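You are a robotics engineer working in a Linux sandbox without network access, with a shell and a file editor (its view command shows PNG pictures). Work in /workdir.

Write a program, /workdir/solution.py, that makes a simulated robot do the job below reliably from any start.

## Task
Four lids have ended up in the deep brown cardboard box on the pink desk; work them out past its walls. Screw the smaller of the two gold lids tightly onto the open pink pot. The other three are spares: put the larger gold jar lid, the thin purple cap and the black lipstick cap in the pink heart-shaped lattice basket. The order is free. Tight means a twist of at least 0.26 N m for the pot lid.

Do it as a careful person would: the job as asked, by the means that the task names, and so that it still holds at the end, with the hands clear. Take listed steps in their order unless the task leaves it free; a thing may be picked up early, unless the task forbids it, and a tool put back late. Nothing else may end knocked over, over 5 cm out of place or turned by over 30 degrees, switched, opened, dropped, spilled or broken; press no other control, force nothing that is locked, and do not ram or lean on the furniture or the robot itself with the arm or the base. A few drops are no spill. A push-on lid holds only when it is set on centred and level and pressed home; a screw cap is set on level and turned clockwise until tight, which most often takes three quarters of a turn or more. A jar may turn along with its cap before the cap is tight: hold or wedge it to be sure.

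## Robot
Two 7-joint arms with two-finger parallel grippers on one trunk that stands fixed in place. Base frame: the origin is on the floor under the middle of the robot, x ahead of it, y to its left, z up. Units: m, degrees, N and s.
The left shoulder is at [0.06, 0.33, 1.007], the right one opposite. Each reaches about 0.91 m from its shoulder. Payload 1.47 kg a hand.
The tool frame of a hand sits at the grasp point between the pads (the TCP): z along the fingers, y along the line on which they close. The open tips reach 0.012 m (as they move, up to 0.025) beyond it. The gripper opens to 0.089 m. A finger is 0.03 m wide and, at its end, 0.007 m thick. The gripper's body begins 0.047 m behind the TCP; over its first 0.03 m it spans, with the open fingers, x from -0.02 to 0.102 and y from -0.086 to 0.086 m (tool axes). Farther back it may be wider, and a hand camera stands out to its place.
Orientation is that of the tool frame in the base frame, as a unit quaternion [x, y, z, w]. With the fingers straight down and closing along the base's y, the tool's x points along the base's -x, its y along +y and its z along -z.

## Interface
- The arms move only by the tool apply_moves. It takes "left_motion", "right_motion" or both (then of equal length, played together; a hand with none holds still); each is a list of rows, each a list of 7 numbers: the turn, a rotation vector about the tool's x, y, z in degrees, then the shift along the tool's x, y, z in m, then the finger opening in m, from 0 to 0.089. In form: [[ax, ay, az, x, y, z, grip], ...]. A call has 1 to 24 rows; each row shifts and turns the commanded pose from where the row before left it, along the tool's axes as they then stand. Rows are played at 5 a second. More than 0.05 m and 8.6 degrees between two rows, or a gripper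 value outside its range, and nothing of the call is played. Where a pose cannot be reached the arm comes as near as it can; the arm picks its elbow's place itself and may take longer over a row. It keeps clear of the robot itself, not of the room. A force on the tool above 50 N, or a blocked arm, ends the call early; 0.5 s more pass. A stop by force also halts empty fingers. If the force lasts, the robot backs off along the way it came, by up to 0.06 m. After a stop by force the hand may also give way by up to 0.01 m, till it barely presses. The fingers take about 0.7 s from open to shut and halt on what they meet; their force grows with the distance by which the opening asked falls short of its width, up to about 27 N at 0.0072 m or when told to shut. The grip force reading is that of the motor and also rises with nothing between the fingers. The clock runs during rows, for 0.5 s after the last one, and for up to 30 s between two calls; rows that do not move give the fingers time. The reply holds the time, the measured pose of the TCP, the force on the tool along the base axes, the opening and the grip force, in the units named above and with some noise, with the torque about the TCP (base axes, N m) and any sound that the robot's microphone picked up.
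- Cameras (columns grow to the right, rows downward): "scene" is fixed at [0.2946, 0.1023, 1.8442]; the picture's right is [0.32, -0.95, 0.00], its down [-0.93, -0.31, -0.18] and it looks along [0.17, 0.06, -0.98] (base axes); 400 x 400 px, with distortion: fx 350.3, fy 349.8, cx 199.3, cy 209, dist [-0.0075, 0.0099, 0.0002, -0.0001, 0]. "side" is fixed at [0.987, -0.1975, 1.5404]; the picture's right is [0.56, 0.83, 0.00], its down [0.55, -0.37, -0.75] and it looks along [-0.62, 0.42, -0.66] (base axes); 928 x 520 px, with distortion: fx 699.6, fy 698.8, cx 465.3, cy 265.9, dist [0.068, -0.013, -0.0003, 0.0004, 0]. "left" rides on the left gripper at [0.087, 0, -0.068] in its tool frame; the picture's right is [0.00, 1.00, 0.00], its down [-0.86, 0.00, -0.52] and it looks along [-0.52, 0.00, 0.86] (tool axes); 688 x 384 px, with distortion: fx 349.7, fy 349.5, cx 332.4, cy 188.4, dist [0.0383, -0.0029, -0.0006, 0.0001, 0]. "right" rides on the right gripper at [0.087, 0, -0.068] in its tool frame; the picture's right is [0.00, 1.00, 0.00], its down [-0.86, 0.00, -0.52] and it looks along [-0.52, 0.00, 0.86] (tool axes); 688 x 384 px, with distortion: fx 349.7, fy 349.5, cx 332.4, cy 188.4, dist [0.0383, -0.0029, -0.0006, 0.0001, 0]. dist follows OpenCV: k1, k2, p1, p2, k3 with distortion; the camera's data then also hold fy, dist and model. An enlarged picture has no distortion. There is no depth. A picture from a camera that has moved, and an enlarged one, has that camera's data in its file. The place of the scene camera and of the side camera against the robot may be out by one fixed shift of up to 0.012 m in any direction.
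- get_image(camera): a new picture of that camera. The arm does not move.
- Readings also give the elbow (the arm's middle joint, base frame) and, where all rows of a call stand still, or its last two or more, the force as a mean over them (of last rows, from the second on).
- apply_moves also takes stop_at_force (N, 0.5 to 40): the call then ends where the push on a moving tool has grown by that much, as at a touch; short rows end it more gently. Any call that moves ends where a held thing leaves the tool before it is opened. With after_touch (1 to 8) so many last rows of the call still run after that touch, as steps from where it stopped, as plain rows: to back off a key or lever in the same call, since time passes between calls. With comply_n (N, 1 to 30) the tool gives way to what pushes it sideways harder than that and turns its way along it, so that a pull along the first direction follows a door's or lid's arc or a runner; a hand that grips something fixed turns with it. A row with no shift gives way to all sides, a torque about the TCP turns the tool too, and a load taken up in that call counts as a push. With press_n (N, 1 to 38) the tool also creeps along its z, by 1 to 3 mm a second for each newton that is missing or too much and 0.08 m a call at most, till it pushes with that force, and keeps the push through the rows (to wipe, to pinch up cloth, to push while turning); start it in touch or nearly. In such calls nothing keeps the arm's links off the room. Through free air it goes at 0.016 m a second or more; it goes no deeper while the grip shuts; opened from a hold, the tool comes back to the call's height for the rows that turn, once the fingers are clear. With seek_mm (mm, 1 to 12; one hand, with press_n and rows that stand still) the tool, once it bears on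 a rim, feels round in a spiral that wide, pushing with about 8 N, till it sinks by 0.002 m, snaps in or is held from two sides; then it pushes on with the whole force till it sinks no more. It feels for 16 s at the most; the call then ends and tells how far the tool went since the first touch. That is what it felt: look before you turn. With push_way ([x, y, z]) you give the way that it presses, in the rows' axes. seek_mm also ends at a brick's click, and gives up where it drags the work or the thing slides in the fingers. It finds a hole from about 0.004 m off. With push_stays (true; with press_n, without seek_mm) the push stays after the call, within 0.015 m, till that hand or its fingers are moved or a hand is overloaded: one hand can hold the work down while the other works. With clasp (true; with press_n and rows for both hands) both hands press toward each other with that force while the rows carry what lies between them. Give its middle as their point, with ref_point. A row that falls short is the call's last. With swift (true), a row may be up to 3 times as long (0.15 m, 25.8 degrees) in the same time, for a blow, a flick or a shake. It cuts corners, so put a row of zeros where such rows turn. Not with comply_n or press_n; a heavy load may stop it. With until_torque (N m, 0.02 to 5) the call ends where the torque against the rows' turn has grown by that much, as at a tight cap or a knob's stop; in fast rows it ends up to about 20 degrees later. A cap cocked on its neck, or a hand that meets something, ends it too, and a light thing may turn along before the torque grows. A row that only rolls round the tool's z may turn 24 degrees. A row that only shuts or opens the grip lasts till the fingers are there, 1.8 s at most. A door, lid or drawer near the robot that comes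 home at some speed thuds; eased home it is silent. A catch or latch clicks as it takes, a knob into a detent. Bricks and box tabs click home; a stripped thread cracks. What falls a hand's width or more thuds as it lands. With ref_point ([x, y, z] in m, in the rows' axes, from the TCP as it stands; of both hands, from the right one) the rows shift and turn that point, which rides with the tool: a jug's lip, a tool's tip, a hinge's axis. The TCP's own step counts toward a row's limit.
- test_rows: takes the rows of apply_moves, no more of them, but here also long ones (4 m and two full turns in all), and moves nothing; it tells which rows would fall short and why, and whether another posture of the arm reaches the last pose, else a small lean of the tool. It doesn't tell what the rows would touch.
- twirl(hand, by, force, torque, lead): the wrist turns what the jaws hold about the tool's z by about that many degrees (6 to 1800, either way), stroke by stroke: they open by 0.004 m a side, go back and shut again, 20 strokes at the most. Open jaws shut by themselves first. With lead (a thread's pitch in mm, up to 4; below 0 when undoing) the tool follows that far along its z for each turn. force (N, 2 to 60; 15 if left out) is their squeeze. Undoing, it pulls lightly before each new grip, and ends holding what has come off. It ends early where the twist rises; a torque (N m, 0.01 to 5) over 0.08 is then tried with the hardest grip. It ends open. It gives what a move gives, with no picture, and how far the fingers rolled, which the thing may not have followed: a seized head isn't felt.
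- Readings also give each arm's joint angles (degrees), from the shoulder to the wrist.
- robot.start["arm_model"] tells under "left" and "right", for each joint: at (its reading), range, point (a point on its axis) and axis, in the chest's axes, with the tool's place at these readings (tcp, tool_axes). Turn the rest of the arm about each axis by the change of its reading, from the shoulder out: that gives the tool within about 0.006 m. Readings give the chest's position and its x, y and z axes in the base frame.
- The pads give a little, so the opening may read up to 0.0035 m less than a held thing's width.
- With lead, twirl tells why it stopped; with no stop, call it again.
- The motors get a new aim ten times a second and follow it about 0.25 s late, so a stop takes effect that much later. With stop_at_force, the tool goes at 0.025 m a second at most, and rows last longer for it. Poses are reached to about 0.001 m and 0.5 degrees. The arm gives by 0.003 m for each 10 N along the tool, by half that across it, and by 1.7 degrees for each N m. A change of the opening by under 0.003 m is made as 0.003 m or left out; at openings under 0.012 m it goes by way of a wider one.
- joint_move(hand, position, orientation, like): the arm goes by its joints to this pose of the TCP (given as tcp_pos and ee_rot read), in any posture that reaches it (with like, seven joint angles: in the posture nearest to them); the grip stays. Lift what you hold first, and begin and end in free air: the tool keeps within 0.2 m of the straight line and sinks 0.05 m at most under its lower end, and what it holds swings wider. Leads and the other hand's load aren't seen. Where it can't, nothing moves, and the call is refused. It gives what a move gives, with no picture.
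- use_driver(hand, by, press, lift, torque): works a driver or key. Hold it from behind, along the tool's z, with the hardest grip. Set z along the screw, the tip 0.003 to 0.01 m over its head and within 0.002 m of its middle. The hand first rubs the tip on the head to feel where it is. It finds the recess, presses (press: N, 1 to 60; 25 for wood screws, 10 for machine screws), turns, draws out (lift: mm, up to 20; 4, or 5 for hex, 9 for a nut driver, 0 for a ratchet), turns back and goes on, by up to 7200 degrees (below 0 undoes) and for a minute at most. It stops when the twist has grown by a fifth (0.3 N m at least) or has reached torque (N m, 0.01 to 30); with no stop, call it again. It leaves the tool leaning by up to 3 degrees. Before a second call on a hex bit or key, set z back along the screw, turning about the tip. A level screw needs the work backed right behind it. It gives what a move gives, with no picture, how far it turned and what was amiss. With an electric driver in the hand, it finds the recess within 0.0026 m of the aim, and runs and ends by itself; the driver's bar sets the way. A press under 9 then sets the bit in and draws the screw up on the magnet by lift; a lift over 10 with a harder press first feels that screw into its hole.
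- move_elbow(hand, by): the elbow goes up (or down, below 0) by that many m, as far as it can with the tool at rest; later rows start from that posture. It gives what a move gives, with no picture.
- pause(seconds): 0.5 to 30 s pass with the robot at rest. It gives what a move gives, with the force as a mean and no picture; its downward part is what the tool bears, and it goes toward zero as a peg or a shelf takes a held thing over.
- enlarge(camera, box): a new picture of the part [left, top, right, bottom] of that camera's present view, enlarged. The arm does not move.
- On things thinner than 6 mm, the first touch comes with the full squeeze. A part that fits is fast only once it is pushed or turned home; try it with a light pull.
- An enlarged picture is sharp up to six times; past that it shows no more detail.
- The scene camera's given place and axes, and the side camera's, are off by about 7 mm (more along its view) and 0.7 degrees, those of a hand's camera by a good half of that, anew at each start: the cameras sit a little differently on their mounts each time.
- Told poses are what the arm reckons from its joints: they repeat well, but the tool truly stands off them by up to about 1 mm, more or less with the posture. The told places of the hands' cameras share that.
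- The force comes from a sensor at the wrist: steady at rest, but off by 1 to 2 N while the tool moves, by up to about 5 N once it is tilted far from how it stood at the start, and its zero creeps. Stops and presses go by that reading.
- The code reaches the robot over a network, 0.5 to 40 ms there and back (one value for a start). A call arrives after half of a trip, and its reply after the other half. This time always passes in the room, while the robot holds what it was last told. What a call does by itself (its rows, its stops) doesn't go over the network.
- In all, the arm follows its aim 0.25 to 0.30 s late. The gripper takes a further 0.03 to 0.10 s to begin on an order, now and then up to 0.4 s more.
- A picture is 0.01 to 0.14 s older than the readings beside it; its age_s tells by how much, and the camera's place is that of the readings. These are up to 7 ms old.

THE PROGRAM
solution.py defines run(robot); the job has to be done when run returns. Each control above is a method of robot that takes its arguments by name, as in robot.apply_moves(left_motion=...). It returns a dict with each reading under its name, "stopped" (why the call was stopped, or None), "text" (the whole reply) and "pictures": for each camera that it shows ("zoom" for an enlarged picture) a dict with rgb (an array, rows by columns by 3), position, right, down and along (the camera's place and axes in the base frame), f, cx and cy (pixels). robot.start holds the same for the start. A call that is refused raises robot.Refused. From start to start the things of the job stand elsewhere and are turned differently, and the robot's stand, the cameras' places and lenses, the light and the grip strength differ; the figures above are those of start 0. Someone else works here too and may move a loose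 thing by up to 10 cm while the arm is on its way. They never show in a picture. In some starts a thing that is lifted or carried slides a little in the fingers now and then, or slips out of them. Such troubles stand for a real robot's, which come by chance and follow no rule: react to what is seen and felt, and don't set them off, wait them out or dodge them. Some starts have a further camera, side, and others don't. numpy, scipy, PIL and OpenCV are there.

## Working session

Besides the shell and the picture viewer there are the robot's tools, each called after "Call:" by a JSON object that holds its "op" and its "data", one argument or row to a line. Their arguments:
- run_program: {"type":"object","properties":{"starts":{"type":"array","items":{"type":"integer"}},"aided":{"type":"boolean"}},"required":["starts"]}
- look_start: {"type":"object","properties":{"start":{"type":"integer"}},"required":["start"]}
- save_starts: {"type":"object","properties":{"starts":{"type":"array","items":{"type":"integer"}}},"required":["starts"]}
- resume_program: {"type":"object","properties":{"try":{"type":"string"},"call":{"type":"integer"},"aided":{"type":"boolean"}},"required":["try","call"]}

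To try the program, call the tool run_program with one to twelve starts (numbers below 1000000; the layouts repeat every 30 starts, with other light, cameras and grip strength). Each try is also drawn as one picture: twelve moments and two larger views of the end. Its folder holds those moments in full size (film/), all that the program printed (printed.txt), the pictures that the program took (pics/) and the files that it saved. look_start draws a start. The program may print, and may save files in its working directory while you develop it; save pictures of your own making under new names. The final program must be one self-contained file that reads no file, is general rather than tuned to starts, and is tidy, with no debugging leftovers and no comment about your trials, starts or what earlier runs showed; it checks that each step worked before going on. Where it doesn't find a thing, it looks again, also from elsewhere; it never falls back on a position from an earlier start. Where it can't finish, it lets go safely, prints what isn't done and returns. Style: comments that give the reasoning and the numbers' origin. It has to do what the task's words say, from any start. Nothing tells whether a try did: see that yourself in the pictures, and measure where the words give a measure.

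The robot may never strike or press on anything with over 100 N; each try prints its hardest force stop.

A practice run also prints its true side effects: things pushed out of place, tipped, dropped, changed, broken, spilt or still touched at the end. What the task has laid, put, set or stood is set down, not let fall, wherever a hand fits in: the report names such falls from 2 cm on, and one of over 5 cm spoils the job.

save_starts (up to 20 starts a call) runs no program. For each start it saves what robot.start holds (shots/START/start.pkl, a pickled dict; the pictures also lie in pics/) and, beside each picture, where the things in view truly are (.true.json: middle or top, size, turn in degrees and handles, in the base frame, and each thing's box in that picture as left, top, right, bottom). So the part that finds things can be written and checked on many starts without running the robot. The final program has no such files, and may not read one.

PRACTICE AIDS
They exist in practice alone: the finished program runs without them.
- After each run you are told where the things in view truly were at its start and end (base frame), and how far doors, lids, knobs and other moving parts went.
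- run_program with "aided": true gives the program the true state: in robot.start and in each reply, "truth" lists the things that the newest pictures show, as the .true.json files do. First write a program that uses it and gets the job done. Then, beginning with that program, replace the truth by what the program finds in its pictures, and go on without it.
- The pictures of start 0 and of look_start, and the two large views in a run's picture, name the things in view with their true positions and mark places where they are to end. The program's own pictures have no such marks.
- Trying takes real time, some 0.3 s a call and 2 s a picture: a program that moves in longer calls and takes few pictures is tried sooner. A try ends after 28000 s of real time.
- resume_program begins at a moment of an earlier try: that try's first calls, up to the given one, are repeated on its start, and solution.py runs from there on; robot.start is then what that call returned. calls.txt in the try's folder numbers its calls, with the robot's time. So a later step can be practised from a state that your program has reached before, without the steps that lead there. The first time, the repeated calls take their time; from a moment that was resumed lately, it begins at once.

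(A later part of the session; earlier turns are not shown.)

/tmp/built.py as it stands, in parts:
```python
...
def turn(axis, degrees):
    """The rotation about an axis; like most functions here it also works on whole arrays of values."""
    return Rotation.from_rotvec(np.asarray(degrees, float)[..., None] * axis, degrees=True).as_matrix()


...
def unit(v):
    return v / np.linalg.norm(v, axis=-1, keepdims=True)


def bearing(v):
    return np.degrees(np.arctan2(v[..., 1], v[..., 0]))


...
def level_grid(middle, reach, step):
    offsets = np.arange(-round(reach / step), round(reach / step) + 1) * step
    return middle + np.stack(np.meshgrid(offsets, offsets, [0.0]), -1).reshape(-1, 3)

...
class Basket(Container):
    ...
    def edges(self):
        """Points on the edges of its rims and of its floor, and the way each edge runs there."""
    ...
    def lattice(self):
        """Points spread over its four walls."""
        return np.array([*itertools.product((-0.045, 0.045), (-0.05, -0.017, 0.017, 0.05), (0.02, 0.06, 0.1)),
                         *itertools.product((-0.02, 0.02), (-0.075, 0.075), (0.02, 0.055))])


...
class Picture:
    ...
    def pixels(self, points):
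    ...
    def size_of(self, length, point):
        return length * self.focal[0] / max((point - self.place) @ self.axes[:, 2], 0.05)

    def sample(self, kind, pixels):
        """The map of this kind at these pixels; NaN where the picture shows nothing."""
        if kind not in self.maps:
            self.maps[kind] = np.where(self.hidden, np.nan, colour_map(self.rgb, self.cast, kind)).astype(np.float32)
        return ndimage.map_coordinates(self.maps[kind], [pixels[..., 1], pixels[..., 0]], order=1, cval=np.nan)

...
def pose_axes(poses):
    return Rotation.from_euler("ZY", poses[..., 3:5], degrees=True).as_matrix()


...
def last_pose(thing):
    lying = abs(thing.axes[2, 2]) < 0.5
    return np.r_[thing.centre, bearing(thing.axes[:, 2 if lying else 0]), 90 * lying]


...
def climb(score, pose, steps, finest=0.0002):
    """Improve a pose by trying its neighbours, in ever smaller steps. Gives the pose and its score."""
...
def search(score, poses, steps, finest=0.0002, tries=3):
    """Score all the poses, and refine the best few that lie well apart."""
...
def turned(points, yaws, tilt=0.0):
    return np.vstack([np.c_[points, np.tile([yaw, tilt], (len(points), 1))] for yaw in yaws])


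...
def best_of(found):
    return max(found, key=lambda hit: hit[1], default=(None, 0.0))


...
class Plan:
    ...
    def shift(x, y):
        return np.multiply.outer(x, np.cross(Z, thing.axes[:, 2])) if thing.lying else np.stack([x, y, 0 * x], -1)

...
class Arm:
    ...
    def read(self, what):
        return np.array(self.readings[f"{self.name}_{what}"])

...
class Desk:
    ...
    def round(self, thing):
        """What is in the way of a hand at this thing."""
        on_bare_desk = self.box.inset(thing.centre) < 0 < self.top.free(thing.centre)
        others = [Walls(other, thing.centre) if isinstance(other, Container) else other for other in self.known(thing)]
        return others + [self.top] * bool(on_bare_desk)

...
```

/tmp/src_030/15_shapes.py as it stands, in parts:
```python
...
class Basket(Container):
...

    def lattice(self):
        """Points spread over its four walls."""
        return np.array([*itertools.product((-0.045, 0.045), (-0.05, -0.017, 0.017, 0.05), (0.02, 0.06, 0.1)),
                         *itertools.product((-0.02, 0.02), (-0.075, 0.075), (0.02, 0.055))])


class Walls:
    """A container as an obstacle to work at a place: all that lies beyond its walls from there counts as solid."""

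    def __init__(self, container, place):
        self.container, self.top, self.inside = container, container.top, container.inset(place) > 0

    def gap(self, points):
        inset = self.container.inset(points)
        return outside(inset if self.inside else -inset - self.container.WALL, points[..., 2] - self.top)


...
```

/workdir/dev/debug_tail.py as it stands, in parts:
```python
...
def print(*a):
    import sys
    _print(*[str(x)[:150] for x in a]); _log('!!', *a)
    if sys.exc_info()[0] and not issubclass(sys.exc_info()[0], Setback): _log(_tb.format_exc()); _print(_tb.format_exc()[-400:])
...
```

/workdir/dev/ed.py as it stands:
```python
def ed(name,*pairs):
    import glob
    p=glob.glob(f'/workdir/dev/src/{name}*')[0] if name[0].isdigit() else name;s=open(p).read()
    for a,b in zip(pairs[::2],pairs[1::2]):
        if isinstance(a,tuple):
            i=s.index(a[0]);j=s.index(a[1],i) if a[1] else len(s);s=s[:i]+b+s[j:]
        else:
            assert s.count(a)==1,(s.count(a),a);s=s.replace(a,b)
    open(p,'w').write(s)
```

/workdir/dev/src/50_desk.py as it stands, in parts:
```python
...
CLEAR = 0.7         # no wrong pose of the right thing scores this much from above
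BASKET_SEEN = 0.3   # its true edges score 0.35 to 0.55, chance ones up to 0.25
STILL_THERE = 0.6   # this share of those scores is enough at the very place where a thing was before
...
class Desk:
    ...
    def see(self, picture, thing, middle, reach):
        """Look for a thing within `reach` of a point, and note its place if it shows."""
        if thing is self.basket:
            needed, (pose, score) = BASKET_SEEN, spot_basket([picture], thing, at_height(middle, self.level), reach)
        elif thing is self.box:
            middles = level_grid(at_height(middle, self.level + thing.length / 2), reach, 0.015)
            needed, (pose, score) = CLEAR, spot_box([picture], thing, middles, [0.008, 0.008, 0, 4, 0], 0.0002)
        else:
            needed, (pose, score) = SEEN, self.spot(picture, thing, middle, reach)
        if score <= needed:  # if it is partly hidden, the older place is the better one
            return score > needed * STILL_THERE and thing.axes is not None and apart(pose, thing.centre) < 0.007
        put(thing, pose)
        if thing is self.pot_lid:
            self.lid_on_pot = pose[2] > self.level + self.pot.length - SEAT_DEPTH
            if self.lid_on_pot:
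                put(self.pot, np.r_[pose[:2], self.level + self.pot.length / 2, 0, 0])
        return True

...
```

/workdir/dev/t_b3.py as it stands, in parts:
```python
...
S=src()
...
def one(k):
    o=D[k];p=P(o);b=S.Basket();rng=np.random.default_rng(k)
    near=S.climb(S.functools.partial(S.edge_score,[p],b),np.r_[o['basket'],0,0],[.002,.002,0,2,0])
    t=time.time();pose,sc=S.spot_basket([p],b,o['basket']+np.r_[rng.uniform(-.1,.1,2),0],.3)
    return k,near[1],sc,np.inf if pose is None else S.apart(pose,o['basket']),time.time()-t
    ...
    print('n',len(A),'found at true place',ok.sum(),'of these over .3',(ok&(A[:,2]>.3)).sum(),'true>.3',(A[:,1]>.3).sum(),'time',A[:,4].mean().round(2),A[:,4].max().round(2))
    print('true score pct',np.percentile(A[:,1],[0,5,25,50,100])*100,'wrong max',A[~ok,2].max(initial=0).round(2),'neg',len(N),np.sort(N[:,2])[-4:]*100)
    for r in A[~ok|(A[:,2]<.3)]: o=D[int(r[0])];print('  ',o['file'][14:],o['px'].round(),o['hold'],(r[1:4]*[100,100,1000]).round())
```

View /workdir/dev/m.png

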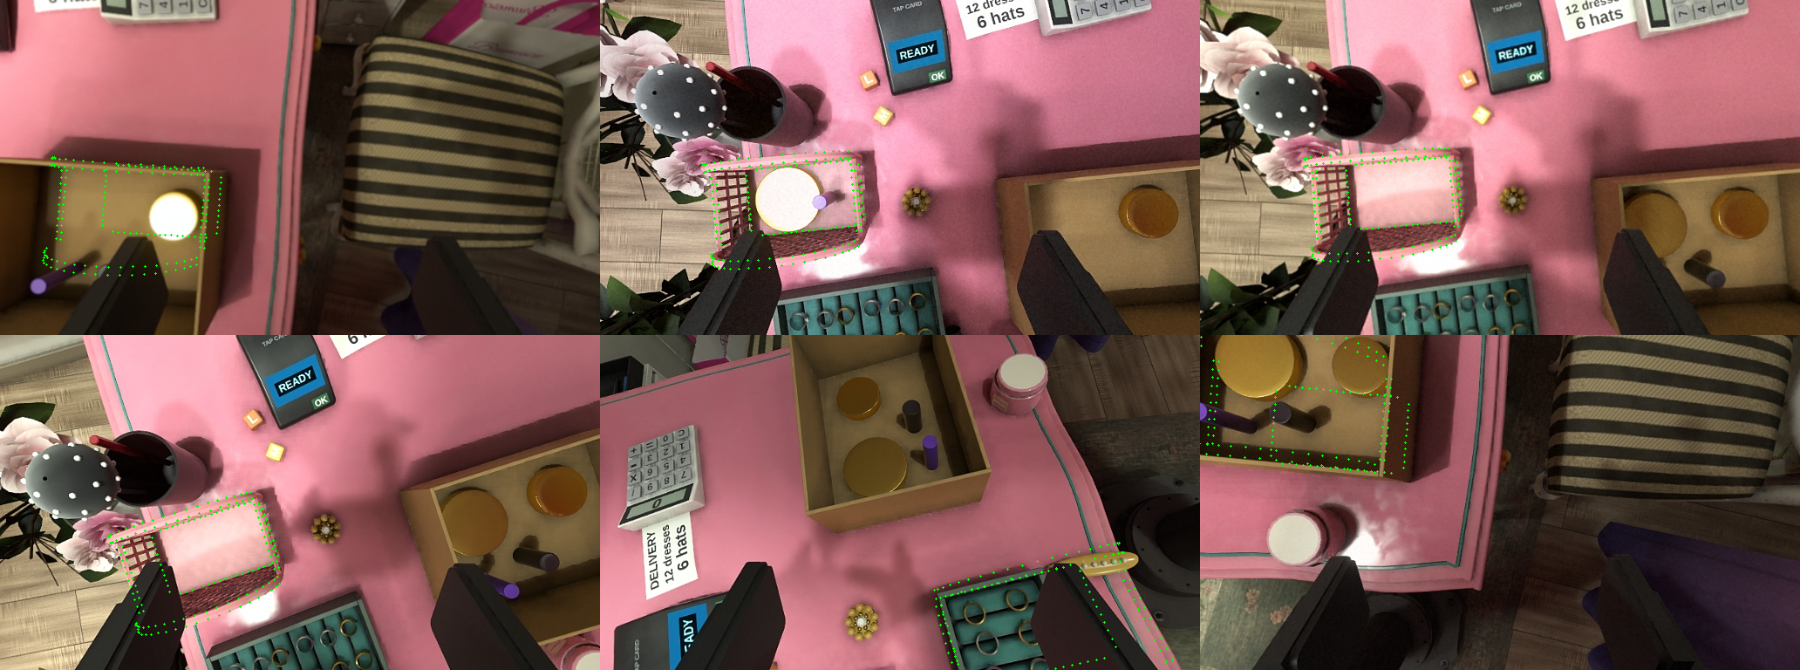

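```bash
cd /workdir; cat > /tmp/b2.py <<'E'
def edge_score(picture, basket, poses, width):
    """For each pose, how much more the brightness changes across the basket's edges than along them.
    Its pink is the desk's, so it is told by its long clean edges among the short ones of the lattice.
    At least three quarters of them show that pink, which sets it apart from other open boxes."""
    points, ways = basket.edges()
    spots, ahead = (picture.pixels(poses[:, None, :3] + np.einsum("njk,mk->nmj", pose_axes(poses), p))
                    for p in (points, points + 0.001 * ways))
    along = unit(ahead - spots + 1e-9) * max(1.2, picture.size_of(width, poses[:, :3].mean(0)))
    change = [np.tanh(np.abs(picture.change("light", spots, way)) / 0.3) for way in (along[..., ::-1] * [-1, 1], along)]
    contrast = change[0] - change[1]
    shown = np.maximum(np.isfinite(contrast).sum(1), 0.7 * len(points))
    pink = (picture.sample("desk", spots) < 0.08).sum(1) / shown
    return np.nansum(contrast, axis=1) / shown * np.minimum(pink / 0.75, 1)


def likely_poses(picture, basket, middle, reach):
    """A rough edge score for every place within reach and every yaw; gives the best place for each yaw.
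    In the picture redrawn as one level would look from straight above, to move the basket is only to shift."""
    step, border = 0.002, 50
    plan = level_grid(middle, reach + border * step, step)
    plan = plan.reshape(round(len(plan) ** 0.5), -1, 3)
    points, ways = basket.edges()
    levels, slopes = (points[:, 2] / 0.004).round() * 0.004, {}
    for z in set(levels):
        light, unlike = (picture.sample(kind, picture.pixels(plan + z * Z)) for kind in ("light", "desk"))
        slopes[z] = np.nan_to_num(np.dstack(np.gradient(light)[::-1])) * (unlike < 0.08)[..., None]
    poses = []
    for yaw in range(0, 180, 4):
        axes, total = turn(Z, yaw), 0.0
        for z, slope in slopes.items():
            change = np.tanh(np.abs(slope @ axes[:2, :2].astype(np.float32)) / 0.15)
            contrast = change[..., 0] - change[..., 1]
            for point, way in zip(points[levels == z], ways[levels == z]):
                x, y, _ = (axes @ point / step).round().astype(int)
                total += contrast[border + y:y - border, border + x:x - border] * (-1 if way[0] else 1)
        poses.append(np.r_[plan[border:-border, border:-border].reshape(-1, 3)[total.argmax()], yaw, 0])
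    return np.array(poses)


def spot_basket(pictures, basket, middle, reach):
    """The best pose near `middle`, and its score. Its last pose is tried as well.
    The inner edge of a rim can pass for the outer one, so the best pose's neighbours are searched again."""
    picture = pictures[0]
    score, steps = functools.partial(edge_score, picture, basket), [0.002, 0.002, 0, 2, 0]
    found = [] if basket.axes is None else [climb(score, last_pose(basket), steps)]
    pose, _ = best_of(found + search(score, likely_poses(picture, basket, middle, reach), steps, tries=5))
    return best_of(search(score, turned(level_grid(pose[:3], 0.01, 0.002), pose[3] + np.array([-3, 0, 3])), steps))
E
sed -i 's/S.edge_score,\[p\],b/S.edge_score,p,b/' dev/t_b3.py; OMP_NUM_THREADS=1 python3 dev/t_b3.py /tmp/b2.py
```

```text
n 104 found at true place 104 of these over .3 103 true>.3 103 time 1.85 3.12
true score pct [29.  38.1 41.4 45.7 58.6] wrong max 0.0 neg 48 [18.9 19.4 21.6 27.1]
   030_start62/pics/062_left.png [223. 235.] None [29. 29.  3.]
```

```bash
cd /workdir; python3 - <<'E'
import sys;sys.path.insert(0,'dev')
from ed import ed
new=open('/tmp/b2.py').read().replace("def spot_basket(pictures,","def spot_basket(picture,").replace("    picture = pictures[0]\n","")
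s=open('dev/src/25_find.py').read()
s=s[:s.index('def edge_score')]+new
open('dev/src/25_find.py','w').write(s)
s=open('dev/src/15_shapes.py').read()
a=s.index('\n    def lattice');b=s.index('\n\nclass Walls')
open('dev/src/15_shapes.py','w').write(s[:a]+s[b:])
ed('50',"spot_basket([picture], thing","spot_basket(picture, thing","BASKET_SEEN = 0.3   # its true edges score 0.35 to 0.55, chance ones up to 0.25","BASKET_SEEN = 0.3   # its true edges score 0.35 to 0.6, chance ones up to 0.27")
E
sed -n 98,118p dev/src/15_shapes.py; grep -n "lattice()" dev/src/*; python3 - <<'E'
s=open('/workdir/dev/t_b3.py').read()
s=s.replace("S.spot_basket([p],","S.spot_basket(p,").replace("[::4]","[::2]").replace("[::20]","[::8]")
s=s.replace("    near=S.climb","    R=S.turn(S.Z,rng.uniform(-90,90));yaw=S.bearing(R[:,0]);p.place=o['basket']+R@(p.place-o['basket']);p.axes=R@p.axes\n    near=S.climb").replace("np.r_[o['basket'],0,0]","np.r_[o['basket'],yaw,0]")
s=s.replace("print('true score pct'","print('err mm',np.percentile(A[ok,3],[50,95,100])*1000);print('true score pct'")
open('/workdir/dev/t_b3.py','w').write(s)
E
OMP_NUM_THREADS=1 python3 dev/t_b3.py
```

```text
        return np.minimum(long_walls, end_walls)

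    def edges(self):
        """Points on the edges of its rims and of its floor, and the way each edge runs there."""
        angle = np.radians(np.linspace(15, 165, 21))
        arch = np.c_[0 * angle, self.OUTER[1] * np.cos(angle), self.END_HEIGHT + self.ARCH_RISE * np.sin(angle)]
        curves = []
        for x, y in (self.INNER, self.OUTER, -self.INNER, -self.OUTER):
            curves += [arch + [x, 0, 0], line([-0.036, y, self.END_HEIGHT], [0.036, y, self.END_HEIGHT], 0.008)]
        for x, y in (self.INNER + 0.001, -self.INNER - 0.001):
            curves += [line([x, -0.06, self.FLOOR], [x, 0.06, self.FLOOR], 0.008),
                       line([-0.036, y, self.FLOOR], [0.036, y, self.FLOOR], 0.008)]
        return np.vstack(curves), unit(np.vstack([np.gradient(curve, axis=0) for curve in curves]))


class Walls:
    """A container as an obstacle to work at a place: all that lies beyond its walls from there counts as solid."""

    def __init__(self, container, place):
        self.container, self.top, self.inside = container, container.top, container.inset(place) > 0

n 179 found at true place 177 of these over .3 176 true>.3 178 time 1.92 2.84
err mm [1.2 3.3 4.6]
true score pct [27.6 34.8 41.2 45.4 58.5] wrong max 0.37 neg 120 [19.1 19.7 25.2 28.1]
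   030_start62/pics/062_left.png [223. 235.] None [28. 29.  4.]
   022_start10/pics/307_left.png [143. 233.] None [35. 36.  7.]
   028_start47/pics/113_left.png [347. 189.] None [40. 37. 11.]
```

```bash
cd /workdir; head -c 1500 runs/030_start70/calls.txt; echo; wc -l runs/030_start70/calls.txt;  wc -l runs/030_start61/calls.txt; cat dev/src/40_arm.py
```

```text
1 2.8 s move_elbow
2 2.8 s test_rows
3 8.2 s apply_moves
4 8.2 s test_rows
5 13.0 s apply_moves
6 13.0 s get_image
7 13.1 s test_rows
8 15.9 s apply_moves
9 15.9 s get_image
10 15.9 s test_rows
11 17.9 s apply_moves
12 17.9 s get_image
13 17.9 s test_rows
14 20.6 s apply_moves
15 20.6 s get_image
16 20.6 s test_rows
17 23.2 s apply_moves
18 23.2 s get_image
19 23.3 s test_rows
20 25.2 s apply_moves
21 25.2 s get_image
22 25.3 s test_rows
23 28.1 s apply_moves
24 28.1 s get_image
25 28.1 s test_rows
26 31.1 s apply_moves
27 31.2 s test_rows
28 34.4 s apply_moves
29 34.4 s get_image
30 34.4 s test_rows
31 37.6 s apply_moves
32 37.6 s get_image
33 37.7 s test_rows
34 39.6 s apply_moves
35 39.6 s get_image
36 39.7 s test_rows
37 42.3 s apply_moves
38 42.3 s get_image
39 42.4 s test_rows
40 45.0 s apply_moves
41 45.0 s get_image
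42 45.0 s test_rows
43 47.0 s apply_moves
44 47.0 s get_image
45 47.0 s test_rows
46 50.0 s apply_moves
47 50.1 s get_image
48 67.0 s test_rows
49 69.4 s apply_moves
50 69.4 s test_rows
51 73.2 s apply_moves
52 73.2 s get_image
53 74.1 s test_rows
54 76.5 s apply_moves
55 76.5 s get_image
56 77.5 s test_rows
57 79.8 s apply_moves
58 79.9 s get_image
59 80.8 s test_rows
60 84.3 s apply_moves
61 84.4 s test_rows
62 87.8 s apply_moves
63 87.8 s get_image
64 94.9 s test_rows
65 98.5 s apply_moves
66 98.5 s get_image
67 100.3 s apply_moves
68 104.9 s apply_moves
69 107.2 s apply_moves
70 108.4 s apply_moves
71 110.6 s apply_moves
72 112.4 s apply_moves
73 114.2
501 runs/030_start70/calls.txt
473 runs/030_start61/calls.txt
# ---------------------------------------------------------------------------- one arm

MAX_ROWS = 24
TOUCH = 3.0  # N: just over the 1 to 2 N by which the force reading is off while the tool moves
# The hand camera in the tool frame: its place, and its right, down and viewing axes as columns.
CAMERA_PLACE = np.array([0.087, 0.0, -0.068])
CAMERA_AXES = np.array([[0.0, -0.856, -0.517], [1.0, 0.0, 0.0], [0.0, -0.517, 0.856]])


class Setback(Exception):
    """A step did not work out. The hands are made safe, and it is tried again from a new look."""


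class Impasse(Setback):
    """Trying again would not help."""


@dataclass
class Hold:
    """A thing in the fingers, with its centre and its axes in the tool frame."""

    thing: Cylinder
    offset: np.ndarray
    axes: np.ndarray
    width: float
    origin: tuple = None  # the tool pose at which it was taken

    def shape(self):
        return self.offset + self.thing.surface() @ self.axes.T


def blend(start, goal, spin, step, step_degrees):
    """Poses along a straight line. The tool's z swings over directly, which keeps the wrist within reach,
    while the hand spins round it by `spin`, which may be the long way."""
    (pos_a, rot_a), (pos_b, rot_b) = start, goal
    swing = swing_between(rot_a, rot_b)
    angle = np.hypot(spin, np.degrees(np.linalg.norm(swing)))
    count = int(max(np.linalg.norm(pos_b - pos_a) / step, angle / step_degrees)) + 1
    return [(pos_a + s * (pos_b - pos_a), Rotation.from_rotvec(s * swing).as_matrix() @ rot_a @ turn(Z, s * spin))
            for s in np.arange(1, count + 1) / count]


class Arm:
    def __init__(self, robot, readings, name):
        self.robot, self.readings, self.name = robot, readings, name
        model = robot.start["arm_model"][name]
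        joints, along = np.array(model["point"]), np.array(model["tool_axes"][2])
        self.shoulder = joints[0] + robot.start["chest position"]
        self.span = np.linalg.norm(joints[3] - joints[0]) + np.linalg.norm(joints[5] - joints[3])
        self.wrist_back = (model["tcp"] - joints[5]) @ along
        self.wrist_aside = np.linalg.norm(np.cross(model["tcp"] - joints[5], along))
        self.roll_sign = np.sign(model["axis"][6] @ along)
        self.grip = FULL_OPENING
        self.hold = None
        self.mount, self.cast = np.zeros(6), None  # its camera's errors of place and of colour
        self.failed = []  # tool poses that proved blocked or out of reach

    def read(self, what):
        return np.array(self.readings[f"{self.name}_{what}"])

    @property
    def pos(self):
        return self.read("tcp_pos")

    @property
    def rot(self):
        return Rotation.from_quat(self.read("ee_rot")).as_matrix()

    def stretch(self, pos, rot):
        """By how much a tool pose takes the arm nearer than 2 cm to its full length."""
        along = rot[..., 2]
        wrist = pos - self.wrist_back * along - self.shoulder
        needed = np.hypot(np.linalg.norm(np.cross(wrist, along), axis=-1) - self.wrist_aside, (wrist * along).sum(-1))
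        return np.maximum(needed - self.span + 0.02, 0)

    def reaches(self, point):
        """Whether the upright hand can take something there."""
        return self.stretch(point + 0.02 * Z, FINGERS_DOWN) < 0.015

    def above(self, pos, rot, height):
        """The place at this height over a tool pose, drawn in toward the shoulder if it is out of reach."""
        high = at_height(pos, max(height, pos[2]))
        return high - 1.2 * self.stretch(high, rot) * heading(bearing(high - self.shoulder))

    def strain(self, pos, rot):
        """What speaks against a tool pose: a stretched arm, a last joint near its end, a like pose that has failed."""
        stretch, roll = self.stretch(pos, rot), self.roll(pos, rot)
        strain = (25 * stretch**2 + 10 * np.maximum(stretch - 0.012, 0)
                  + 0.00002 * np.maximum(np.abs(roll) - 110, 0) + 0.0002 * np.maximum(roll - 180, 0))
        for old_pos, old_rot in self.failed:
            strain = strain + 0.01 * (apart(pos, old_pos) < 0.02) * np.maximum(1 - angle_between(rot, old_rot) / 30, 0)
        return strain

    def rows(self, poses):
        rows = []
        for (pos_a, rot_a), (pos_b, rot_b) in zip([(self.pos, self.rot)] + poses, poses):
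            spin = Rotation.from_matrix(rot_a.T @ rot_b).as_rotvec(degrees=True)
            rows.append([*spin.tolist(), *(rot_a.T @ (pos_b - pos_a)).tolist(), float(self.grip)])
        return rows

    def still(self, count):
        return [[0.0] * 6 + [float(self.grip)]] * count

    def play(self, rows, **options):
        """Tells whether a stop that was asked for ended the rows; any other stop is a setback."""
        for first in range(0, len(rows), MAX_ROWS):
            motion = {self.name + "_motion": rows[first:first + MAX_ROWS]}
            self.readings.update(self.robot.apply_moves(**motion, **options))
            self.check_hold()
            if "asked" in (self.readings["stopped"] or ""):
                return True
            if self.readings["stopped"]:
                raise Setback(self.readings["stopped"])
        return False

    def grips(self, width):
        """The pads give by up to 3.5 mm."""
        return -0.005 < self.read("gripper_width") - width < 0.003

    def check_hold(self):
        if self.hold:
            thing = self.hold.thing
            thing.centre = self.pos + self.rot @ self.hold.offset
            if not self.grips(self.hold.width):
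                self.hold = thing.upturned = None
                raise Setback(f"the {thing.name} slipped out of the fingers")

    def load(self):
        """The downward pull on the hand at rest. The mean over a second is steady to 0.05 N, one reading to 0.3 N."""
        self.play(self.still(6))
        return -self.read("mean force")[2]

        self.grip, self.hold = opening, None
        self.play(self.still(3))

    def glide(self, pos, rot=None, step=0.03, **options):
        """A short straight move."""
        rot = self.rot if rot is None else rot
        poses = blend((self.pos, self.rot), (pos, rot), spin_between(self.rot, rot), step, 8.0)
        return self.play(self.rows(poses) + self.still(2), **options)

    def roll(self, pos, rot):
        """About what the last joint reads at a pose: 0 with the camera on the hand's far side."""
        return 25 + wrap(self.roll_sign * (bearing(pos - self.shoulder) - bearing(rot[..., 1]) - 90) - 25)

    def legs(self, stops):
        """(start, goal, spin) for each stop. Past 150 degrees either way the arm spares its last joint by
        swinging the elbow: inward at the upper end, outward and into the room at the lower one. So each
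        turn goes the way round that keeps the joint between -155 and 205 degrees."""
        start, joint = (self.pos, self.rot), self.read("joint angles")[6]
        legs, roll = [], joint + wrap(self.roll(*start) - joint)
        for goal in stops:
            spin, new_roll = spin_between(start[1], goal[1]), self.roll(*goal)
            sweep = wrap(bearing(goal[0] - self.shoulder) - bearing(start[0] - self.shoulder))
            if abs(spin) > 1:
                spin += 360 * round((self.roll_sign * (new_roll - roll) - sweep - spin) / 360)
            legs.append((start, goal, spin))
            start, roll = goal, roll + self.roll_sign * (sweep + spin)
        return legs

    def raise_elbow(self):
        self.readings.update(self.robot.move_elbow(hand=self.name, by=0.15))

    def travel(self, pos, rot, height, then=()):
        """Go up to `height`, over and down to a pose, if the arm can also go on from there to the poses `then`.
        Tells whether it could."""
        elbow = self.read("elbow") - self.shoulder
        outward = elbow @ heading(bearing(self.pos - self.shoulder) + 90) * np.sign(self.shoulder[1])
        if outward > 0.1 or elbow[2] < 0.05:  # turns of the hand let the elbow drift
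            self.raise_elbow()
        stops = [(self.above(self.pos, self.rot, height), self.rot)] if self.pos[2] < height - 0.003 else []
        stops += [(self.above(pos, rot, height), rot)] * bool(pos[2] < height - 0.003) + [(pos, rot)]
        legs = self.legs(stops + list(then))
        trial = self.rows([pose for leg in legs for pose in blend(*leg, 1.0, 60.0)])
        if self.robot.test_rows(**{self.name + "_motion": trial}).get(self.name + " hand would fall short"):
            return False
        self.play(self.rows([pose for leg in legs[:len(stops)] for pose in blend(*leg, 0.04, 8.0)]) + self.still(1))
        return np.linalg.norm(self.pos - pos) < 0.006

    def park(self):
        """High in front of its own shoulder, where it is out of the other arm's way and off the desk."""
        place = self.shoulder + [0.28, 0.0, 0.19]
        if np.linalg.norm(self.pos - place) > 0.01:
            self.travel(place, hand_rotation(180), self.shoulder[2])

    def look(self):
        """A picture without the parts that the fingers and what they hold cover."""
        picture = Picture(self.robot.get_image(camera=self.name)["pictures"][self.name], self.cast).correct(self.mount)
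        finger = finger_shape(round(float(self.read("gripper_width")), 3))
        for shape in [finger, finger * [1, -1, 1]] + ([self.hold.shape()] if self.hold else []):
            picture.hide(self.pos + shape @ self.rot.T)
        return picture

    def view(self, target, distance, height, side=0.0, slant=0.0):
        """A picture with the target in its middle, or None if that is out of reach. The camera rides on the
        hand's far side, which leans the wrist toward the robot; for a far target it leans further.
        A load hides the picture's lower half, so then the target is put in the middle of the upper one."""
        out = bearing(target - self.shoulder)
        for back in (0, 10, 20, 30, 40):
            axes = turn(heading(out - 90), back) @ turn(Z, out + side) @ turn(Y, slant) @ np.c_[-Y, -X, -Z]
            rot = Rotation.from_matrix(axes @ turn(X, -14 * bool(self.hold)) @ CAMERA_AXES.T).as_matrix()
            pos = target - distance * axes[:, 2] - rot @ CAMERA_PLACE
            pos[2] = max(pos[2], height - 0.02)
            if self.strain(pos, rot) < 0.015 and self.travel(pos, rot, height):
                return self.look()
        return None
```

```bash
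cd /workdir; python3 - <<'E'
import sys;sys.path.insert(0,'dev')
from ed import ed
ed('25',('def spot_basket',None),'''def spot_basket(picture, basket, middle, reach):
    """The best pose near `middle`, and its score. The inner edge of a rim can pass for the outer one, so the
    best pose's neighbours are searched again, and a new pose has to be clearly better than the last one."""
    score, steps = functools.partial(edge_score, picture, basket), [0.002, 0.002, 0, 2, 0]
    pose, _ = best_of(search(score, likely_poses(picture, basket, middle, reach), steps, tries=5))
    fresh = best_of(search(score, turned(level_grid(pose[:3], 0.01, 0.002), pose[3] + np.array([-3, 0, 3])), steps))
    again = (None, -1.0) if basket.axes is None else climb(score, last_pose(basket), steps)
    return fresh if fresh[1] > again[1] + 0.04 else again
''')
E
cat dev/build.py; cat dev/debug_tail.py; cat /tmp/solution_030.py dev/debug_tail.py > solution.py
```

```text
import glob,sys
txt='\n\n'.join(open(f).read() for f in sorted(glob.glob('/workdir/dev/src/*.py')))
if 'final' not in sys.argv: txt+=open('/workdir/dev/debug_tail.py').read()
for a in sys.argv[1:]:
    if a.endswith('.py'): txt+=open(a).read()
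compile(txt,'solution.py','exec');open('/workdir/solution.py','w').write(txt);print(txt.count('\n'),'lines')


# ======== development logging only
import time as _time, traceback as _tb, pickle as _pickle
np.set_printoptions(suppress=True, linewidth=220, precision=4)
_LOG = []; _TRUTH = {}; _STATE = {}
_NAMES = {'pot': 'rose balm pot', 'purple cap': 'marker cap', 'basket': 'lattice basket', 'box': 'open mailing box'}
def _log(*a):
    with open('log.txt', 'a') as f: f.write(' '.join(map(str, a)) + '\n')
def _ang(rot):
    y = rot[:, 1]; yaw = bearing(y) - 90; r = (turn(Z, yaw) @ FINGERS_DOWN).T @ rot
    return np.round([yaw % 360, np.degrees(np.arctan2(r[0, 2], r[0, 0])), np.degrees(np.arcsin(np.clip(y[2], -1, 1)))])
def _true(thing):
    t = _TRUTH.get(_NAMES.get(thing.name, thing.name))
    return None if t is None else (np.array(t.get('centre', t.get('top'))), t.get('tilt'), t.get('yaw'))
class _Proxy:
    def __init__(s, r): s._r = r; s.start = r.start; s.Refused = r.Refused; s.n = 0
    def __getattr__(s, name):
        f = getattr(s._r, name)
        def call(**k):
            s.n += 1
            try: r = f(**k)
            except s.Refused as e: _log(f'  #{s.n} {name} REFUSED {e}'); raise
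            if name == 'get_image':
                _TRUTH.clear(); _TRUTH.update({t['name']: t for t in r.get('truth', [])}); _log(f'  #{s.n} image', k['camera'])
            elif name == 'test_rows':
                for h in ('left', 'right'):
                    if r.get(h + ' hand would fall short'): _log(f'  #{s.n} test {h}', str(r[h + ' hand would fall short'])[:160])
            else:
                h = k.get('hand') or ('left' if 'left_motion' in k else 'right')
                o = {a: (np.round(b, 2) if a == 'push_way' else b) for a, b in k.items() if 'motion' not in a and a != 'hand'}
                snd = [l for l in r['text'].split('\n') if 'sound' in l or 'heard' in l]
                held = ''
                for a in _STATE['job'].desk.arms:
                    t = a.hold and {t['name']: t for t in r.get('truth', [])}.get(_NAMES.get(a.hold.thing.name, a.hold.thing.name))
                    if t and a.name == h:
                        rot = Rotation.from_quat(r[h + '_ee_rot']).as_matrix()
                        held = f"H{np.round(((np.array(t['centre']) - r[h + '_tcp_pos']) @ rot - a.hold.offset) * 1000, 1)}/{t['tilt']}/{np.degrees(np.arccos(min(1, abs((rot @ a.hold.axes)[2, 2])))):.0f}"
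                _log(f"  #{s.n} t{r['time']} {name[:5]} {h[0]} n{len(k.get(h + '_motion', []))} {o or ''} p{r[h + '_tcp_pos']} a{_ang(Rotation.from_quat(r[h + '_ee_rot']).as_matrix())} F{r[h + '_wrist_force']} T{r[h + '_wrist_torque']} w{r[h + '_gripper_width']} g{r[h + '_gripper_force']} J7 {r[h + '_joint angles'][6]} e{np.round(r[h + '_elbow'], 2)}", held, ('STOP ' + r['stopped'][:130]) if r['stopped'] else '', snd or '')
            return r
        return call
def _wrap(owner, name, after):
    f = owner[name] if isinstance(owner, dict) else getattr(owner, name)
    def g(*a, **k):
        if after is None: _log('>', name, *[getattr(x, 'name', '') for x in a]); return f(*a, **k)
        r = f(*a, **k); after(r, *a, **k); return r
    if isinstance(owner, dict): owner[name] = g
    else: setattr(owner, name, g)
def _spot(r, pictures, thing, *a):
    pose, score = r; t = _true(thing)
    _log('   see', thing.name, None if pose is None else np.round(pose, 4), f'score {score:.2f}', '' if t is None or pose is None else f'ERR {np.round((pose[:3] - t[0]) * 1000, 1)} tilt {t[1]} yaw {t[2]}')
for _n in ('spot_cylinder', 'spot_again', 'spot_basket', 'spot_box'): _wrap(globals(), _n, _spot)
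def _plan(name):
    def after(r, *a, **k):
        for p in (r if isinstance(r, tuple) else [r]):
            if isinstance(p, Plan): _log('   ', name, p.pos, _ang(p.rot), f'room {p.room:.4f} w{p.width}', [(q.pos, _ang(q.rot)) for q in p.way] if isinstance(p.way, list) else p.way)
            elif p is not None and np.ndim(p) == 1: _log('   ', name, p)
    return after
for _n in [n for n in list(globals()) if n.startswith('plan_')]: _wrap(globals(), _n, _plan(_n))
_wrap(globals(), 'mounting_errors', lambda r, *a: _log('   mount', *r))
_wrap(Desk, 'felt', lambda r, s, t, c: _log(f'   level {c:+.4f} -> {s.level:.4f}'))
_wrap(Job, 'twist', lambda r, s, *a: _log(f'   TWIST {s.twisted:.3f}'))
_wrap(Arm, 'load', lambda r, a: _log(f'   LOAD {r:.2f}'))
_wrap(Desk, 'survey', lambda r, s: _log(f'   level {s.level:.4f}', s.box.centre))
for _n in [n for n, f in vars(Job).items() if callable(f) and n not in ('__init__', 'go', 'withdraw', 'attempt', 'feel_down')]: _wrap(Job, _n, None)
_wrap(Desk, 'locate', None)
_init = Job.__init__
def _job_init(s, robot): _init(s, robot); _STATE['job'] = s; _STATE['robot'] = robot
Job.__init__ = _job_init
def _dump(r, arm, at_held=False):
    d = _STATE['job'].desk; h = arm.hold
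    with open('looks.pkl', 'ab') as f:
        _pickle.dump(dict(n=_STATE['robot'].n, arm=arm.name, pos=arm.pos, rot=arm.rot, width=float(arm.read('gripper_width')), mount=arm.mount, cast=arm.cast,
                          at_held=at_held, hold=h and (h.thing.name, h.offset, h.axes, h.width), truth=dict(_TRUTH), level=d.level, lid_on_pot=d.lid_on_pot,
                          things={t.name: (t.centre, t.axes) for t in d.things}), f)
_wrap(Arm, 'look', _dump)
_print = print
def print(*a):
    import sys
    _print(*[str(x)[:150] for x in a]); _log('!!', *a)
    if sys.exc_info()[0] and not issubclass(sys.exc_info()[0], Setback): _log(_tb.format_exc()); _print(_tb.format_exc()[-400:])
_run = run
def run(robot):
    p = _Proxy(robot); t0 = _time.process_time()
    try: _run(p)
    except Exception: _log(_tb.format_exc()); _print(_tb.format_exc()[-700:])
    _log('cpu', round(_time.process_time() - t0))
```

Call:
{"op": "run_program", "data": {
  "starts": [61,70,65],
  "aided": true
}}

```text
start 61: the program ran to its end; ended at 746 s after 445 calls; force stops 0; side effects: none; picture: runs/031_start61/film.png
truly, at the start (base frame, m): rose balm pot middle [0.441, -0.032, 0.797], turned 54.0 degrees; jar lid middle [0.645, 0.02, 0.786], turned -90.0 degrees; lattice basket top [0.713, 0.337, 0.779], turned -90.0 degrees; lipstick cap middle [0.585, -0.03, 0.8], turned -90.0 degrees; marker cap middle [0.575, 0.03, 0.808], turned -90.0 degrees; gold hair clip middle [0.445, 0.182, 0.78], turned -2.0 degrees; finger ring middle [0.529, 0.201, 0.798], turned -79.0 degrees; finger ring middle [0.527, 0.232, 0.798], turned -84.0 degrees; finger ring middle [0.527, 0.263, 0.798], turned -93.0 degrees; finger ring middle [0.527, 0.294, 0.798],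 turned -94.0 degrees; finger ring middle [0.572, 0.207, 0.798], turned -82.0 degrees; finger ring middle [0.568, 0.234, 0.798], turned -81.0 degrees; finger ring middle [0.525, 0.321, 0.798], turned -78.0 degrees; finger ring middle [0.569, 0.264, 0.798], turned -80.0 degrees; open mailing box middle [0.62, -0.03, 0.82], turned -90.0 degrees; ring tray middle [0.546, 0.279, 0.791], turned -87.0 degrees
truly, at the end (base frame, m): rose balm pot middle [0.442, -0.033, 0.797], turned 52.0 degrees; jar lid middle [0.712, 0.354, 0.786], turned 51.0 degrees; lattice basket top [0.713, 0.337, 0.779], turned -90.0 degrees; lipstick cap middle [0.721, 0.365, 0.814], turned 59.0 degrees; marker cap middle [0.715, 0.303, 0.808], turned 55.0 degrees; finger ring middle [0.521, 0.351, 0.798], turned -88.0 degrees; finger ring middle [0.525, 0.321, 0.798], turned -78.0 degrees; finger ring middle [0.527, 0.294, 0.798], turned -94.0 degrees; finger ring middle [0.527, 0.263, 0.798], turned -93.0 degrees
truly, parts that move: card terminal ok key slides from 0 (shut) to 3 (open) mm: -0 at the start, -0 to -0 on the way, -0 at the end; calculator seven key slides from 0 (shut) to 3 (open) mm: -0 at the start, -0 to -0 on the way, -0 at the end; calculator clear key slides from 0 (shut) to 3 (open) mm: -0 at the start, -0 to -0 on the way, -0 at the end; calculator one key slides from 0 (shut) to 3 (open) mm: -0 at the start, -0 to -0 on the way, -0 at the end; calculator four key slides from 0 (shut) to 3 (open) mm: -0 at the start, -0 to -0 on the way, -0 at the end; calculator zero key slides from 0 (shut) to 3 (open) mm: -0 at the start, -0 to -0 on the way, -0 at the end; calculator two key slides from 0 (shut) to 3 (open) mm: -0 at the start, -0 to -0 on the way, -0 at the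 end; calculator five key slides from 0 (shut) to 3 (open) mm: -0 at the start, -0 to -0 on the way, -0 at the end
put the jar lid in the basket: the basket is not to be seen on the desk
put the purple cap in the basket: the basket is not to be seen on the desk
put the lipstick cap in the basket: the basket is not to be seen on the desk
screw the lid onto the pot: the right arm cannot take up the planned pose
screw the lid onto the pot: the right arm cannot take up the planned pose
screw the lid onto the pot: the right arm cannot take up the planned pose
screw the lid onto the pot: the right arm cannot take up the planned pose
put the lipstick cap in the basket: the lipstick cap is not in the basket
the pot lid is screwed on with a twist of 0.41 N m

start 70: the program ran to its end; ended at 698 s after 369 calls; force stops 0; side effects: none; picture: runs/031_start70/film.png
truly, at the start (base frame, m): rose balm pot middle [0.552, -0.189, 0.797], turned 122.0 degrees; jar lid middle [0.745, -0.13, 0.786], turned -90.0 degrees; lattice basket top [0.813, 0.187, 0.779], turned -90.0 degrees; lipstick cap middle [0.685, -0.18, 0.8], turned -90.0 degrees; marker cap middle [0.675, -0.12, 0.808], turned -90.0 degrees; gold hair clip middle [0.545, 0.032, 0.78], turned -2.0 degrees; finger ring middle [0.627, 0.082, 0.798], turned -84.0 degrees; finger ring middle [0.629, 0.051, 0.798], turned -79.0 degrees; finger ring middle [0.627, 0.113, 0.798], turned -93.0 degrees; finger ring middle [0.627, 0.144, 0.798], turned -94.0 degrees; finger ring middle [0.625, 0.171, 0.798], turned -78.0 degrees; finger ring middle [0.621, 0.201, 0.798], turned -88.0 degrees; ring tray middle [0.646, 0.129, 0.791], turned -87.0 degrees; finger ring middle [0.668, 0.084, 0.798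], turned -81.0 degrees; finger ring middle [0.672, 0.057, 0.798], turned -82.0 degrees; finger ring middle [0.669, 0.114, 0.798], turned -80.0 degrees
truly, at the end (base frame, m): rose balm pot middle [0.556, -0.183, 0.797], turned 120.0 degrees; jar lid middle [0.81, 0.213, 0.786], turned 89.0 degrees; lattice basket top [0.811, 0.191, 0.779], turned -90.0 degrees; lipstick cap middle [0.83, 0.225, 0.814], turned -160.0 degrees; marker cap middle [0.83, 0.145, 0.808], turned 170.0 degrees
truly, parts that move: calculator clear key slides from 0 (shut) to 3 (open) mm: -0 at the start, -0 to -0 on the way, -0 at the end; calculator one key slides from 0 (shut) to 3 (open) mm: -0 at the start, -0 to -0 on the way, -0 at the end; calculator four key slides from 0 (shut) to 3 (open) mm: -0 at the start, -0 to -0 on the way, -0 at the end; calculator seven key slides from 0 (shut) to 3 (open) mm: -0 at the start, -0 to -0 on the way, -0 at the end; calculator zero key slides from 0 (shut) to 3 (open) mm: -0 at the start, -0 to -0 on the way, -0 at the end; calculator two key slides from 0 (shut) to 3 (open) mm: -0 at the start, -0 to -0 on the way, -0 at the end; calculator five key slides from 0 (shut) to 3 (open) mm: -0 at the start, -0 to -0 on the way, -0 at the end; calculator eight key slides from 0 (shut) to 3 (open) mm: -0 at the start, -0 to -0 on the way, -0 at the end
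screw the lid onto the pot: stopped in row 5 (left hand): the arm was blocked; the commanded pose is now the measured one
screw the lid onto the pot: the pot lid slipped out of the fingers
the pot lid is screwed on with a twist of 0.44 N m

start 65: the program ran to its end; ended at 981 s after 485 calls; force stops 0; side effects: none; picture: runs/031_start65/film.png
truly, at the start (base frame, m): rose balm pot middle [0.466, 0.038, 0.797], turned -59.0 degrees; jar lid middle [0.645, -0.03, 0.786], turned -90.0 degrees; lattice basket top [0.713, 0.287, 0.779], turned -90.0 degrees; lipstick cap middle [0.585, -0.08, 0.8], turned -90.0 degrees; marker cap middle [0.575, -0.02, 0.808], turned -90.0 degrees; gold hair clip middle [0.445, 0.132, 0.78], turned -2.0 degrees; finger ring middle [0.527, 0.182, 0.798], turned -84.0 degrees; finger ring middle [0.527, 0.213, 0.798], turned -93.0 degrees; finger ring middle [0.529, 0.151, 0.798], turned -79.0 degrees; finger ring middle [0.527, 0.244, 0.798], turned -94.0 degrees; finger ring middle [0.525, 0.271, 0.798], turned -78.0 degrees; finger ring middle [0.521, 0.301, 0.798], turned -88.0 degrees; finger ring middle [0.568, 0.184, 0.798], turned -81.0 degrees; ring tray middle [0.546, 0.229, 0.791], turned -87.0 degrees; finger ring middle [0.569, 0.214, 0.798], turned -80.0 degrees; finger ring middle [0.564, 0.247, 0.798], turned -79.0 degrees
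truly, at the end (base frame, m): rose balm pot middle [0.469, 0.038, 0.797], turned -62.0 degrees; jar lid middle [0.713, 0.304, 0.786], turned 60.0 degrees; lattice basket top [0.713, 0.287, 0.779], turned -90.0 degrees; lipstick cap middle [0.526, 0.079, 0.786], turned -116.0 degrees; marker cap middle [0.714, 0.251, 0.808], turned 64.0 degrees; finger ring middle [0.521, 0.301, 0.798], turned -88.0 degrees; finger ring middle [0.525, 0.271, 0.798], turned -78.0 degrees; finger ring middle [0.527, 0.244, 0.798], turned -94.0 degrees
truly, parts that move: calculator seven key slides from 0 (shut) to 3 (open) mm: -0 at the start, -0 to -0 on the way, -0 at the end; card terminal ok key slides from 0 (shut) to 3 (open) mm: -0 at the start, -0 to -0 on the way, -0 at the end; calculator clear key slides from 0 (shut) to 3 (open) mm: -0 at the start, -0 to -0 on the way, -0 at the end; calculator one key slides from 0 (shut) to 3 (open) mm: -0 at the start, -0 to -0 on the way, -0 at the end; calculator four key slides from 0 (shut) to 3 (open) mm: -0 at the start, -0 to -0 on the way, -0 at the end; calculator zero key slides from 0 (shut) to 3 (open) mm: -0 at the start, -0 to -0 on the way, -0 at the end; calculator two key slides from 0 (shut) to 3 (open) mm: -0 at the start, -0 to -0 on the way, -0 at the end; calculator five key slides from 0 (shut) to 3 (open) mm: -0 at the start, -0 to -0 on the way, -0 at the end
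put the lipstick cap in the basket: the lipstick cap slipped out of the fingers
put the lipstick cap in the basket: the fingertips did not come down on the lipstick cap
put the lipstick cap in the basket: the hand has no room at the lipstick cap
put the lipstick cap in the basket: the lipstick cap slipped out of the fingers
the pot lid is screwed on with a twist of 0.41 N m
put the lipstick cap in the basket: the lipstick cap slipped out of the fingers
put the lipstick cap in the basket: the lipstick cap is not to be seen on the desk
NOT DONE: put the lipstick cap in the basket
```

```bash
cd /workdir; cat dev/lg.py; python3 dev/lg.py 031 61 'not to be seen on the desk' s 5 >/dev/null; grep -n '!!' runs/031_start61/log.txt; awk '/^> close_pot|^> screw|^> fit/{f=1} f' runs/031_start61/log.txt | grep -v 'see ' | head -60 | cut -c1-230
```

```text
import sys,glob,re
# lg.py RUN START [from-regex] [mode]: mode s = no moves except stops
d=glob.glob(f'/workdir/runs/{int(sys.argv[1]):03d}_start{sys.argv[2]}')[0];L=open(d+'/log.txt').read().split('\n')
pat=sys.argv[3] if len(sys.argv)>3 else '> stow';mode=sys.argv[4] if len(sys.argv)>4 else 's';n=int(sys.argv[5]) if len(sys.argv)>5 else 999
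i=next((k for k,l in enumerate(L) if re.search(pat,l)),0);out=[]
for l in L[i:]:
    if ' image ' in l: continue
    if mode!='a':
        if l.startswith('  #') and not re.search('STOP|test|REFUSED|move_|sound|heard',l): continue
        m=re.search(r'see .* score ([\d.]+) (ERR \[(.*?)\])?',l)
        if m and float(m[1])>.5 and (not m[2] or max(abs(float(x)) for x in m[3].split()[:2])<2.05): continue
        if re.match('> (hover|take|let_go|locate)',l): continue
    l=re.sub(r'stopped in row \d+ \(\w+ hand\): ','',l).replace("the force on the tool changed by as much as was asked",'touch');l=re.sub('; the commanded.*','',l)
    l=re.sub(r"\{'stop_at_force': (.*?)\}",r'sf',l);l=re.sub(r' +',' ',l).replace(', ',',')
    if mode!='a': l=re.sub(r' T\[.*?\]','',l)
    out.append(l[:200])
print('\n'.join(out[:n]))
182:!! put the jar lid in the basket: the basket is not to be seen on the desk
240:!! put the purple cap in the basket: the basket is not to be seen on the desk
301:!! put the lipstick cap in the basket: the basket is not to be seen on the desk
321:!! screw the lid onto the pot: the right arm cannot take up the planned pose
340:!! screw the lid onto the pot: the right arm cannot take up the planned pose
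359:!! screw the lid onto the pot: the right arm cannot take up the planned pose
378:!! screw the lid onto the pot: the right arm cannot take up the planned pose
560:!! put the lipstick cap in the basket: the lipstick cap is not in the basket
707:!! the pot lid is screwed on with a twist of 0.41 N m
> close_pot 
> locate  left pot lid
  #213 t295.4 apply r n11  p[0.3394, -0.3305, 1.1962] a[180.   0.  -0.] F[-0.2, -0.1, 0.0] T[0.04, -0.02, 0.0] w0.0888 g0.2 J7 10.5 e[-0.04 -0.39  1.28]   
  #215 t299.2 apply l n16  p[0.6196, -0.067, 0.9976] a[145.  31.   0.] F[0.2, 0.7, 0.3] T[-0.06, 0.03, -0.06] w0.0888 g0.0 J7 -4.6 e[0.18 0.23 1.26]   
  #216 image left
> pick  right pot lid 
    plan_grasp [ 0.6505 -0.0894  0.8026] [135.   0.   0.] room -0.0040 w0.061 [0. 0. 0.]
> slide  right pot lid 
> hover  right pot lid 
    plan_grasp [ 0.6281 -0.0758  0.8026] [310.   0.   0.] room 0.0120 w0.061 [-0.0224  0.0136 -0.    ]
    plan_slide [ 0.6604 -0.0813  0.8173] [180.   0.   0.] room 0.0120 w0.0 [-0.0311  0.0189 -0.    ]
  #217 test right row 2, 3 (row 2: the arm would meet the other arm; short by 0.041 m and 0.0 degrees; no clear posture reaches the last pose from here; it does with the tool tur
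!! screw the lid onto the pot: the right arm cannot take up the planned pose
> make_safe 
> close_pot 
> locate  left pot lid
  #219 t306.3 apply l n4  p[0.6186, -0.0664, 0.9976] a[144.  31.   0.] F[0.2, 0.0, 0.1] T[0.02, 0.02, -0.01] w0.0888 g0.1 J7 -5.4 e[0.18 0.23 1.26]   
  #220 image left
> pick  right pot lid 
    plan_grasp [ 0.6501 -0.0895  0.8026] [226.   0.   0.] room -0.0040 w0.061 [0. 0. 0.]
> slide  right pot lid 
> hover  right pot lid 
    plan_grasp [ 0.6278 -0.0759  0.8026] [310.   0.   0.] room 0.0120 w0.061 [-0.0223  0.0136 -0.    ]
    plan_slide [ 0.6431 -0.0949  0.8173] [270.   0.   0.] room 0.0120 w0.0 [-0.031   0.0189 -0.    ]
  #221 test right row 3, 4 (row 3: the arm would meet the other arm; short by 0.039 m and 0.0 degrees; no clear posture reaches the last pose from here; it does with the tool tur
!! screw the lid onto the pot: the right arm cannot take up the planned pose
> make_safe 
> close_pot 
> locate  left pot lid
  #223 t313.2 apply l n4  p[0.6182, -0.0667, 0.9963] a[145.  31.  -0.] F[0.0, 0.2, 0.3] T[0.0, 0.01, -0.01] w0.0888 g0.0 J7 -4.9 e[0.18 0.23 1.26]   
  #224 image left
> pick  right pot lid 
    plan_grasp [ 0.6504 -0.0895  0.8026] [134.   0.   0.] room -0.0041 w0.061 [0. 0. 0.]
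> slide  right pot lid 
> hover  right pot lid 
    plan_grasp [ 0.6277 -0.076   0.8026] [309.   0.   0.] room 0.0120 w0.061 [-0.0227  0.0135 -0.    ]
    plan_slide [ 0.6424 -0.0953  0.8173] [92.  0.  0.] room 0.0120 w0.0 [-0.0315  0.0187 -0.    ]
  #225 test right row 3, 4 (row 3: the arm would meet the other arm; short by 0.038 m and 0.0 degrees; no clear posture reaches the last pose from here; it does with the tool tur
!! screw the lid onto the pot: the right arm cannot take up the planned pose
> make_safe 
> close_pot 
> locate  left pot lid
  #227 t320.6 apply l n4  p[0.6185, -0.067, 0.9973] a[144.  31.  -0.] F[0.1, -0.1, 0.5] T[0.05, 0.04, 0.0] w0.0888 g0.0 J7 -4.9 e[0.18 0.23 1.26]   
  #228 image left
> pick  right pot lid 
    plan_grasp [ 0.6503 -0.0895  0.8026] [134.   0.   0.] room -0.0040 w0.061 [0. 0. 0.]
> slide  right pot lid 
> hover  right pot lid 
    plan_grasp [ 0.6278 -0.076   0.8026] [310.   0.   0.] room 0.0120 w0.061 [-0.0225  0.0135 -0.    ]
    plan_slide [ 0.6438 -0.0777  0.8173] [321.   1.   0.] room 0.0120 w0.0 [-0.0312  0.0188 -0.    ]
  #229 test right row 4, 5 (row 4: the arm would meet the other arm; short by 0.039 m and 0.0 degrees; no clear posture reaches the last pose from here; it does with the tool tur
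!! screw the lid onto the pot: the right arm cannot take up the planned pose
> make_safe 
> stow  jar lid
> locate  right basket
  #231 t330.2 apply l n16  p[0.3385, 0.3299, 1.1951] a[180.   0.   0.] F[-0.1, 0.4, -0.1] T[-0.02, -0.02, -0.01] w0.0888 g0.1 J7 14.4 e[-0.04  0.41  1.28]   
  #233 t333.0 apply r n11  p[0.5762, -0.2029, 0.9963] a[194.  31.   0.] F[-0.5, -0.9, 0.2] T[0.1, -0.05, 0.06] w0.0888 g0.1 J7 4.2 e[ 0.08 -0.34  1.3 ]   
  #234 image right
  #236 t337.5 apply r n13  p[0.6171, -0.1691, 0.999] a[264.  11.  -0.] F[-0.1, -0.2, 0.2] T[0.03, -0.02, -0.01] w0.0888 g0.0 J7 -79.0 e[ 0.19 -0.28  1.27]   
  #237 image right
```

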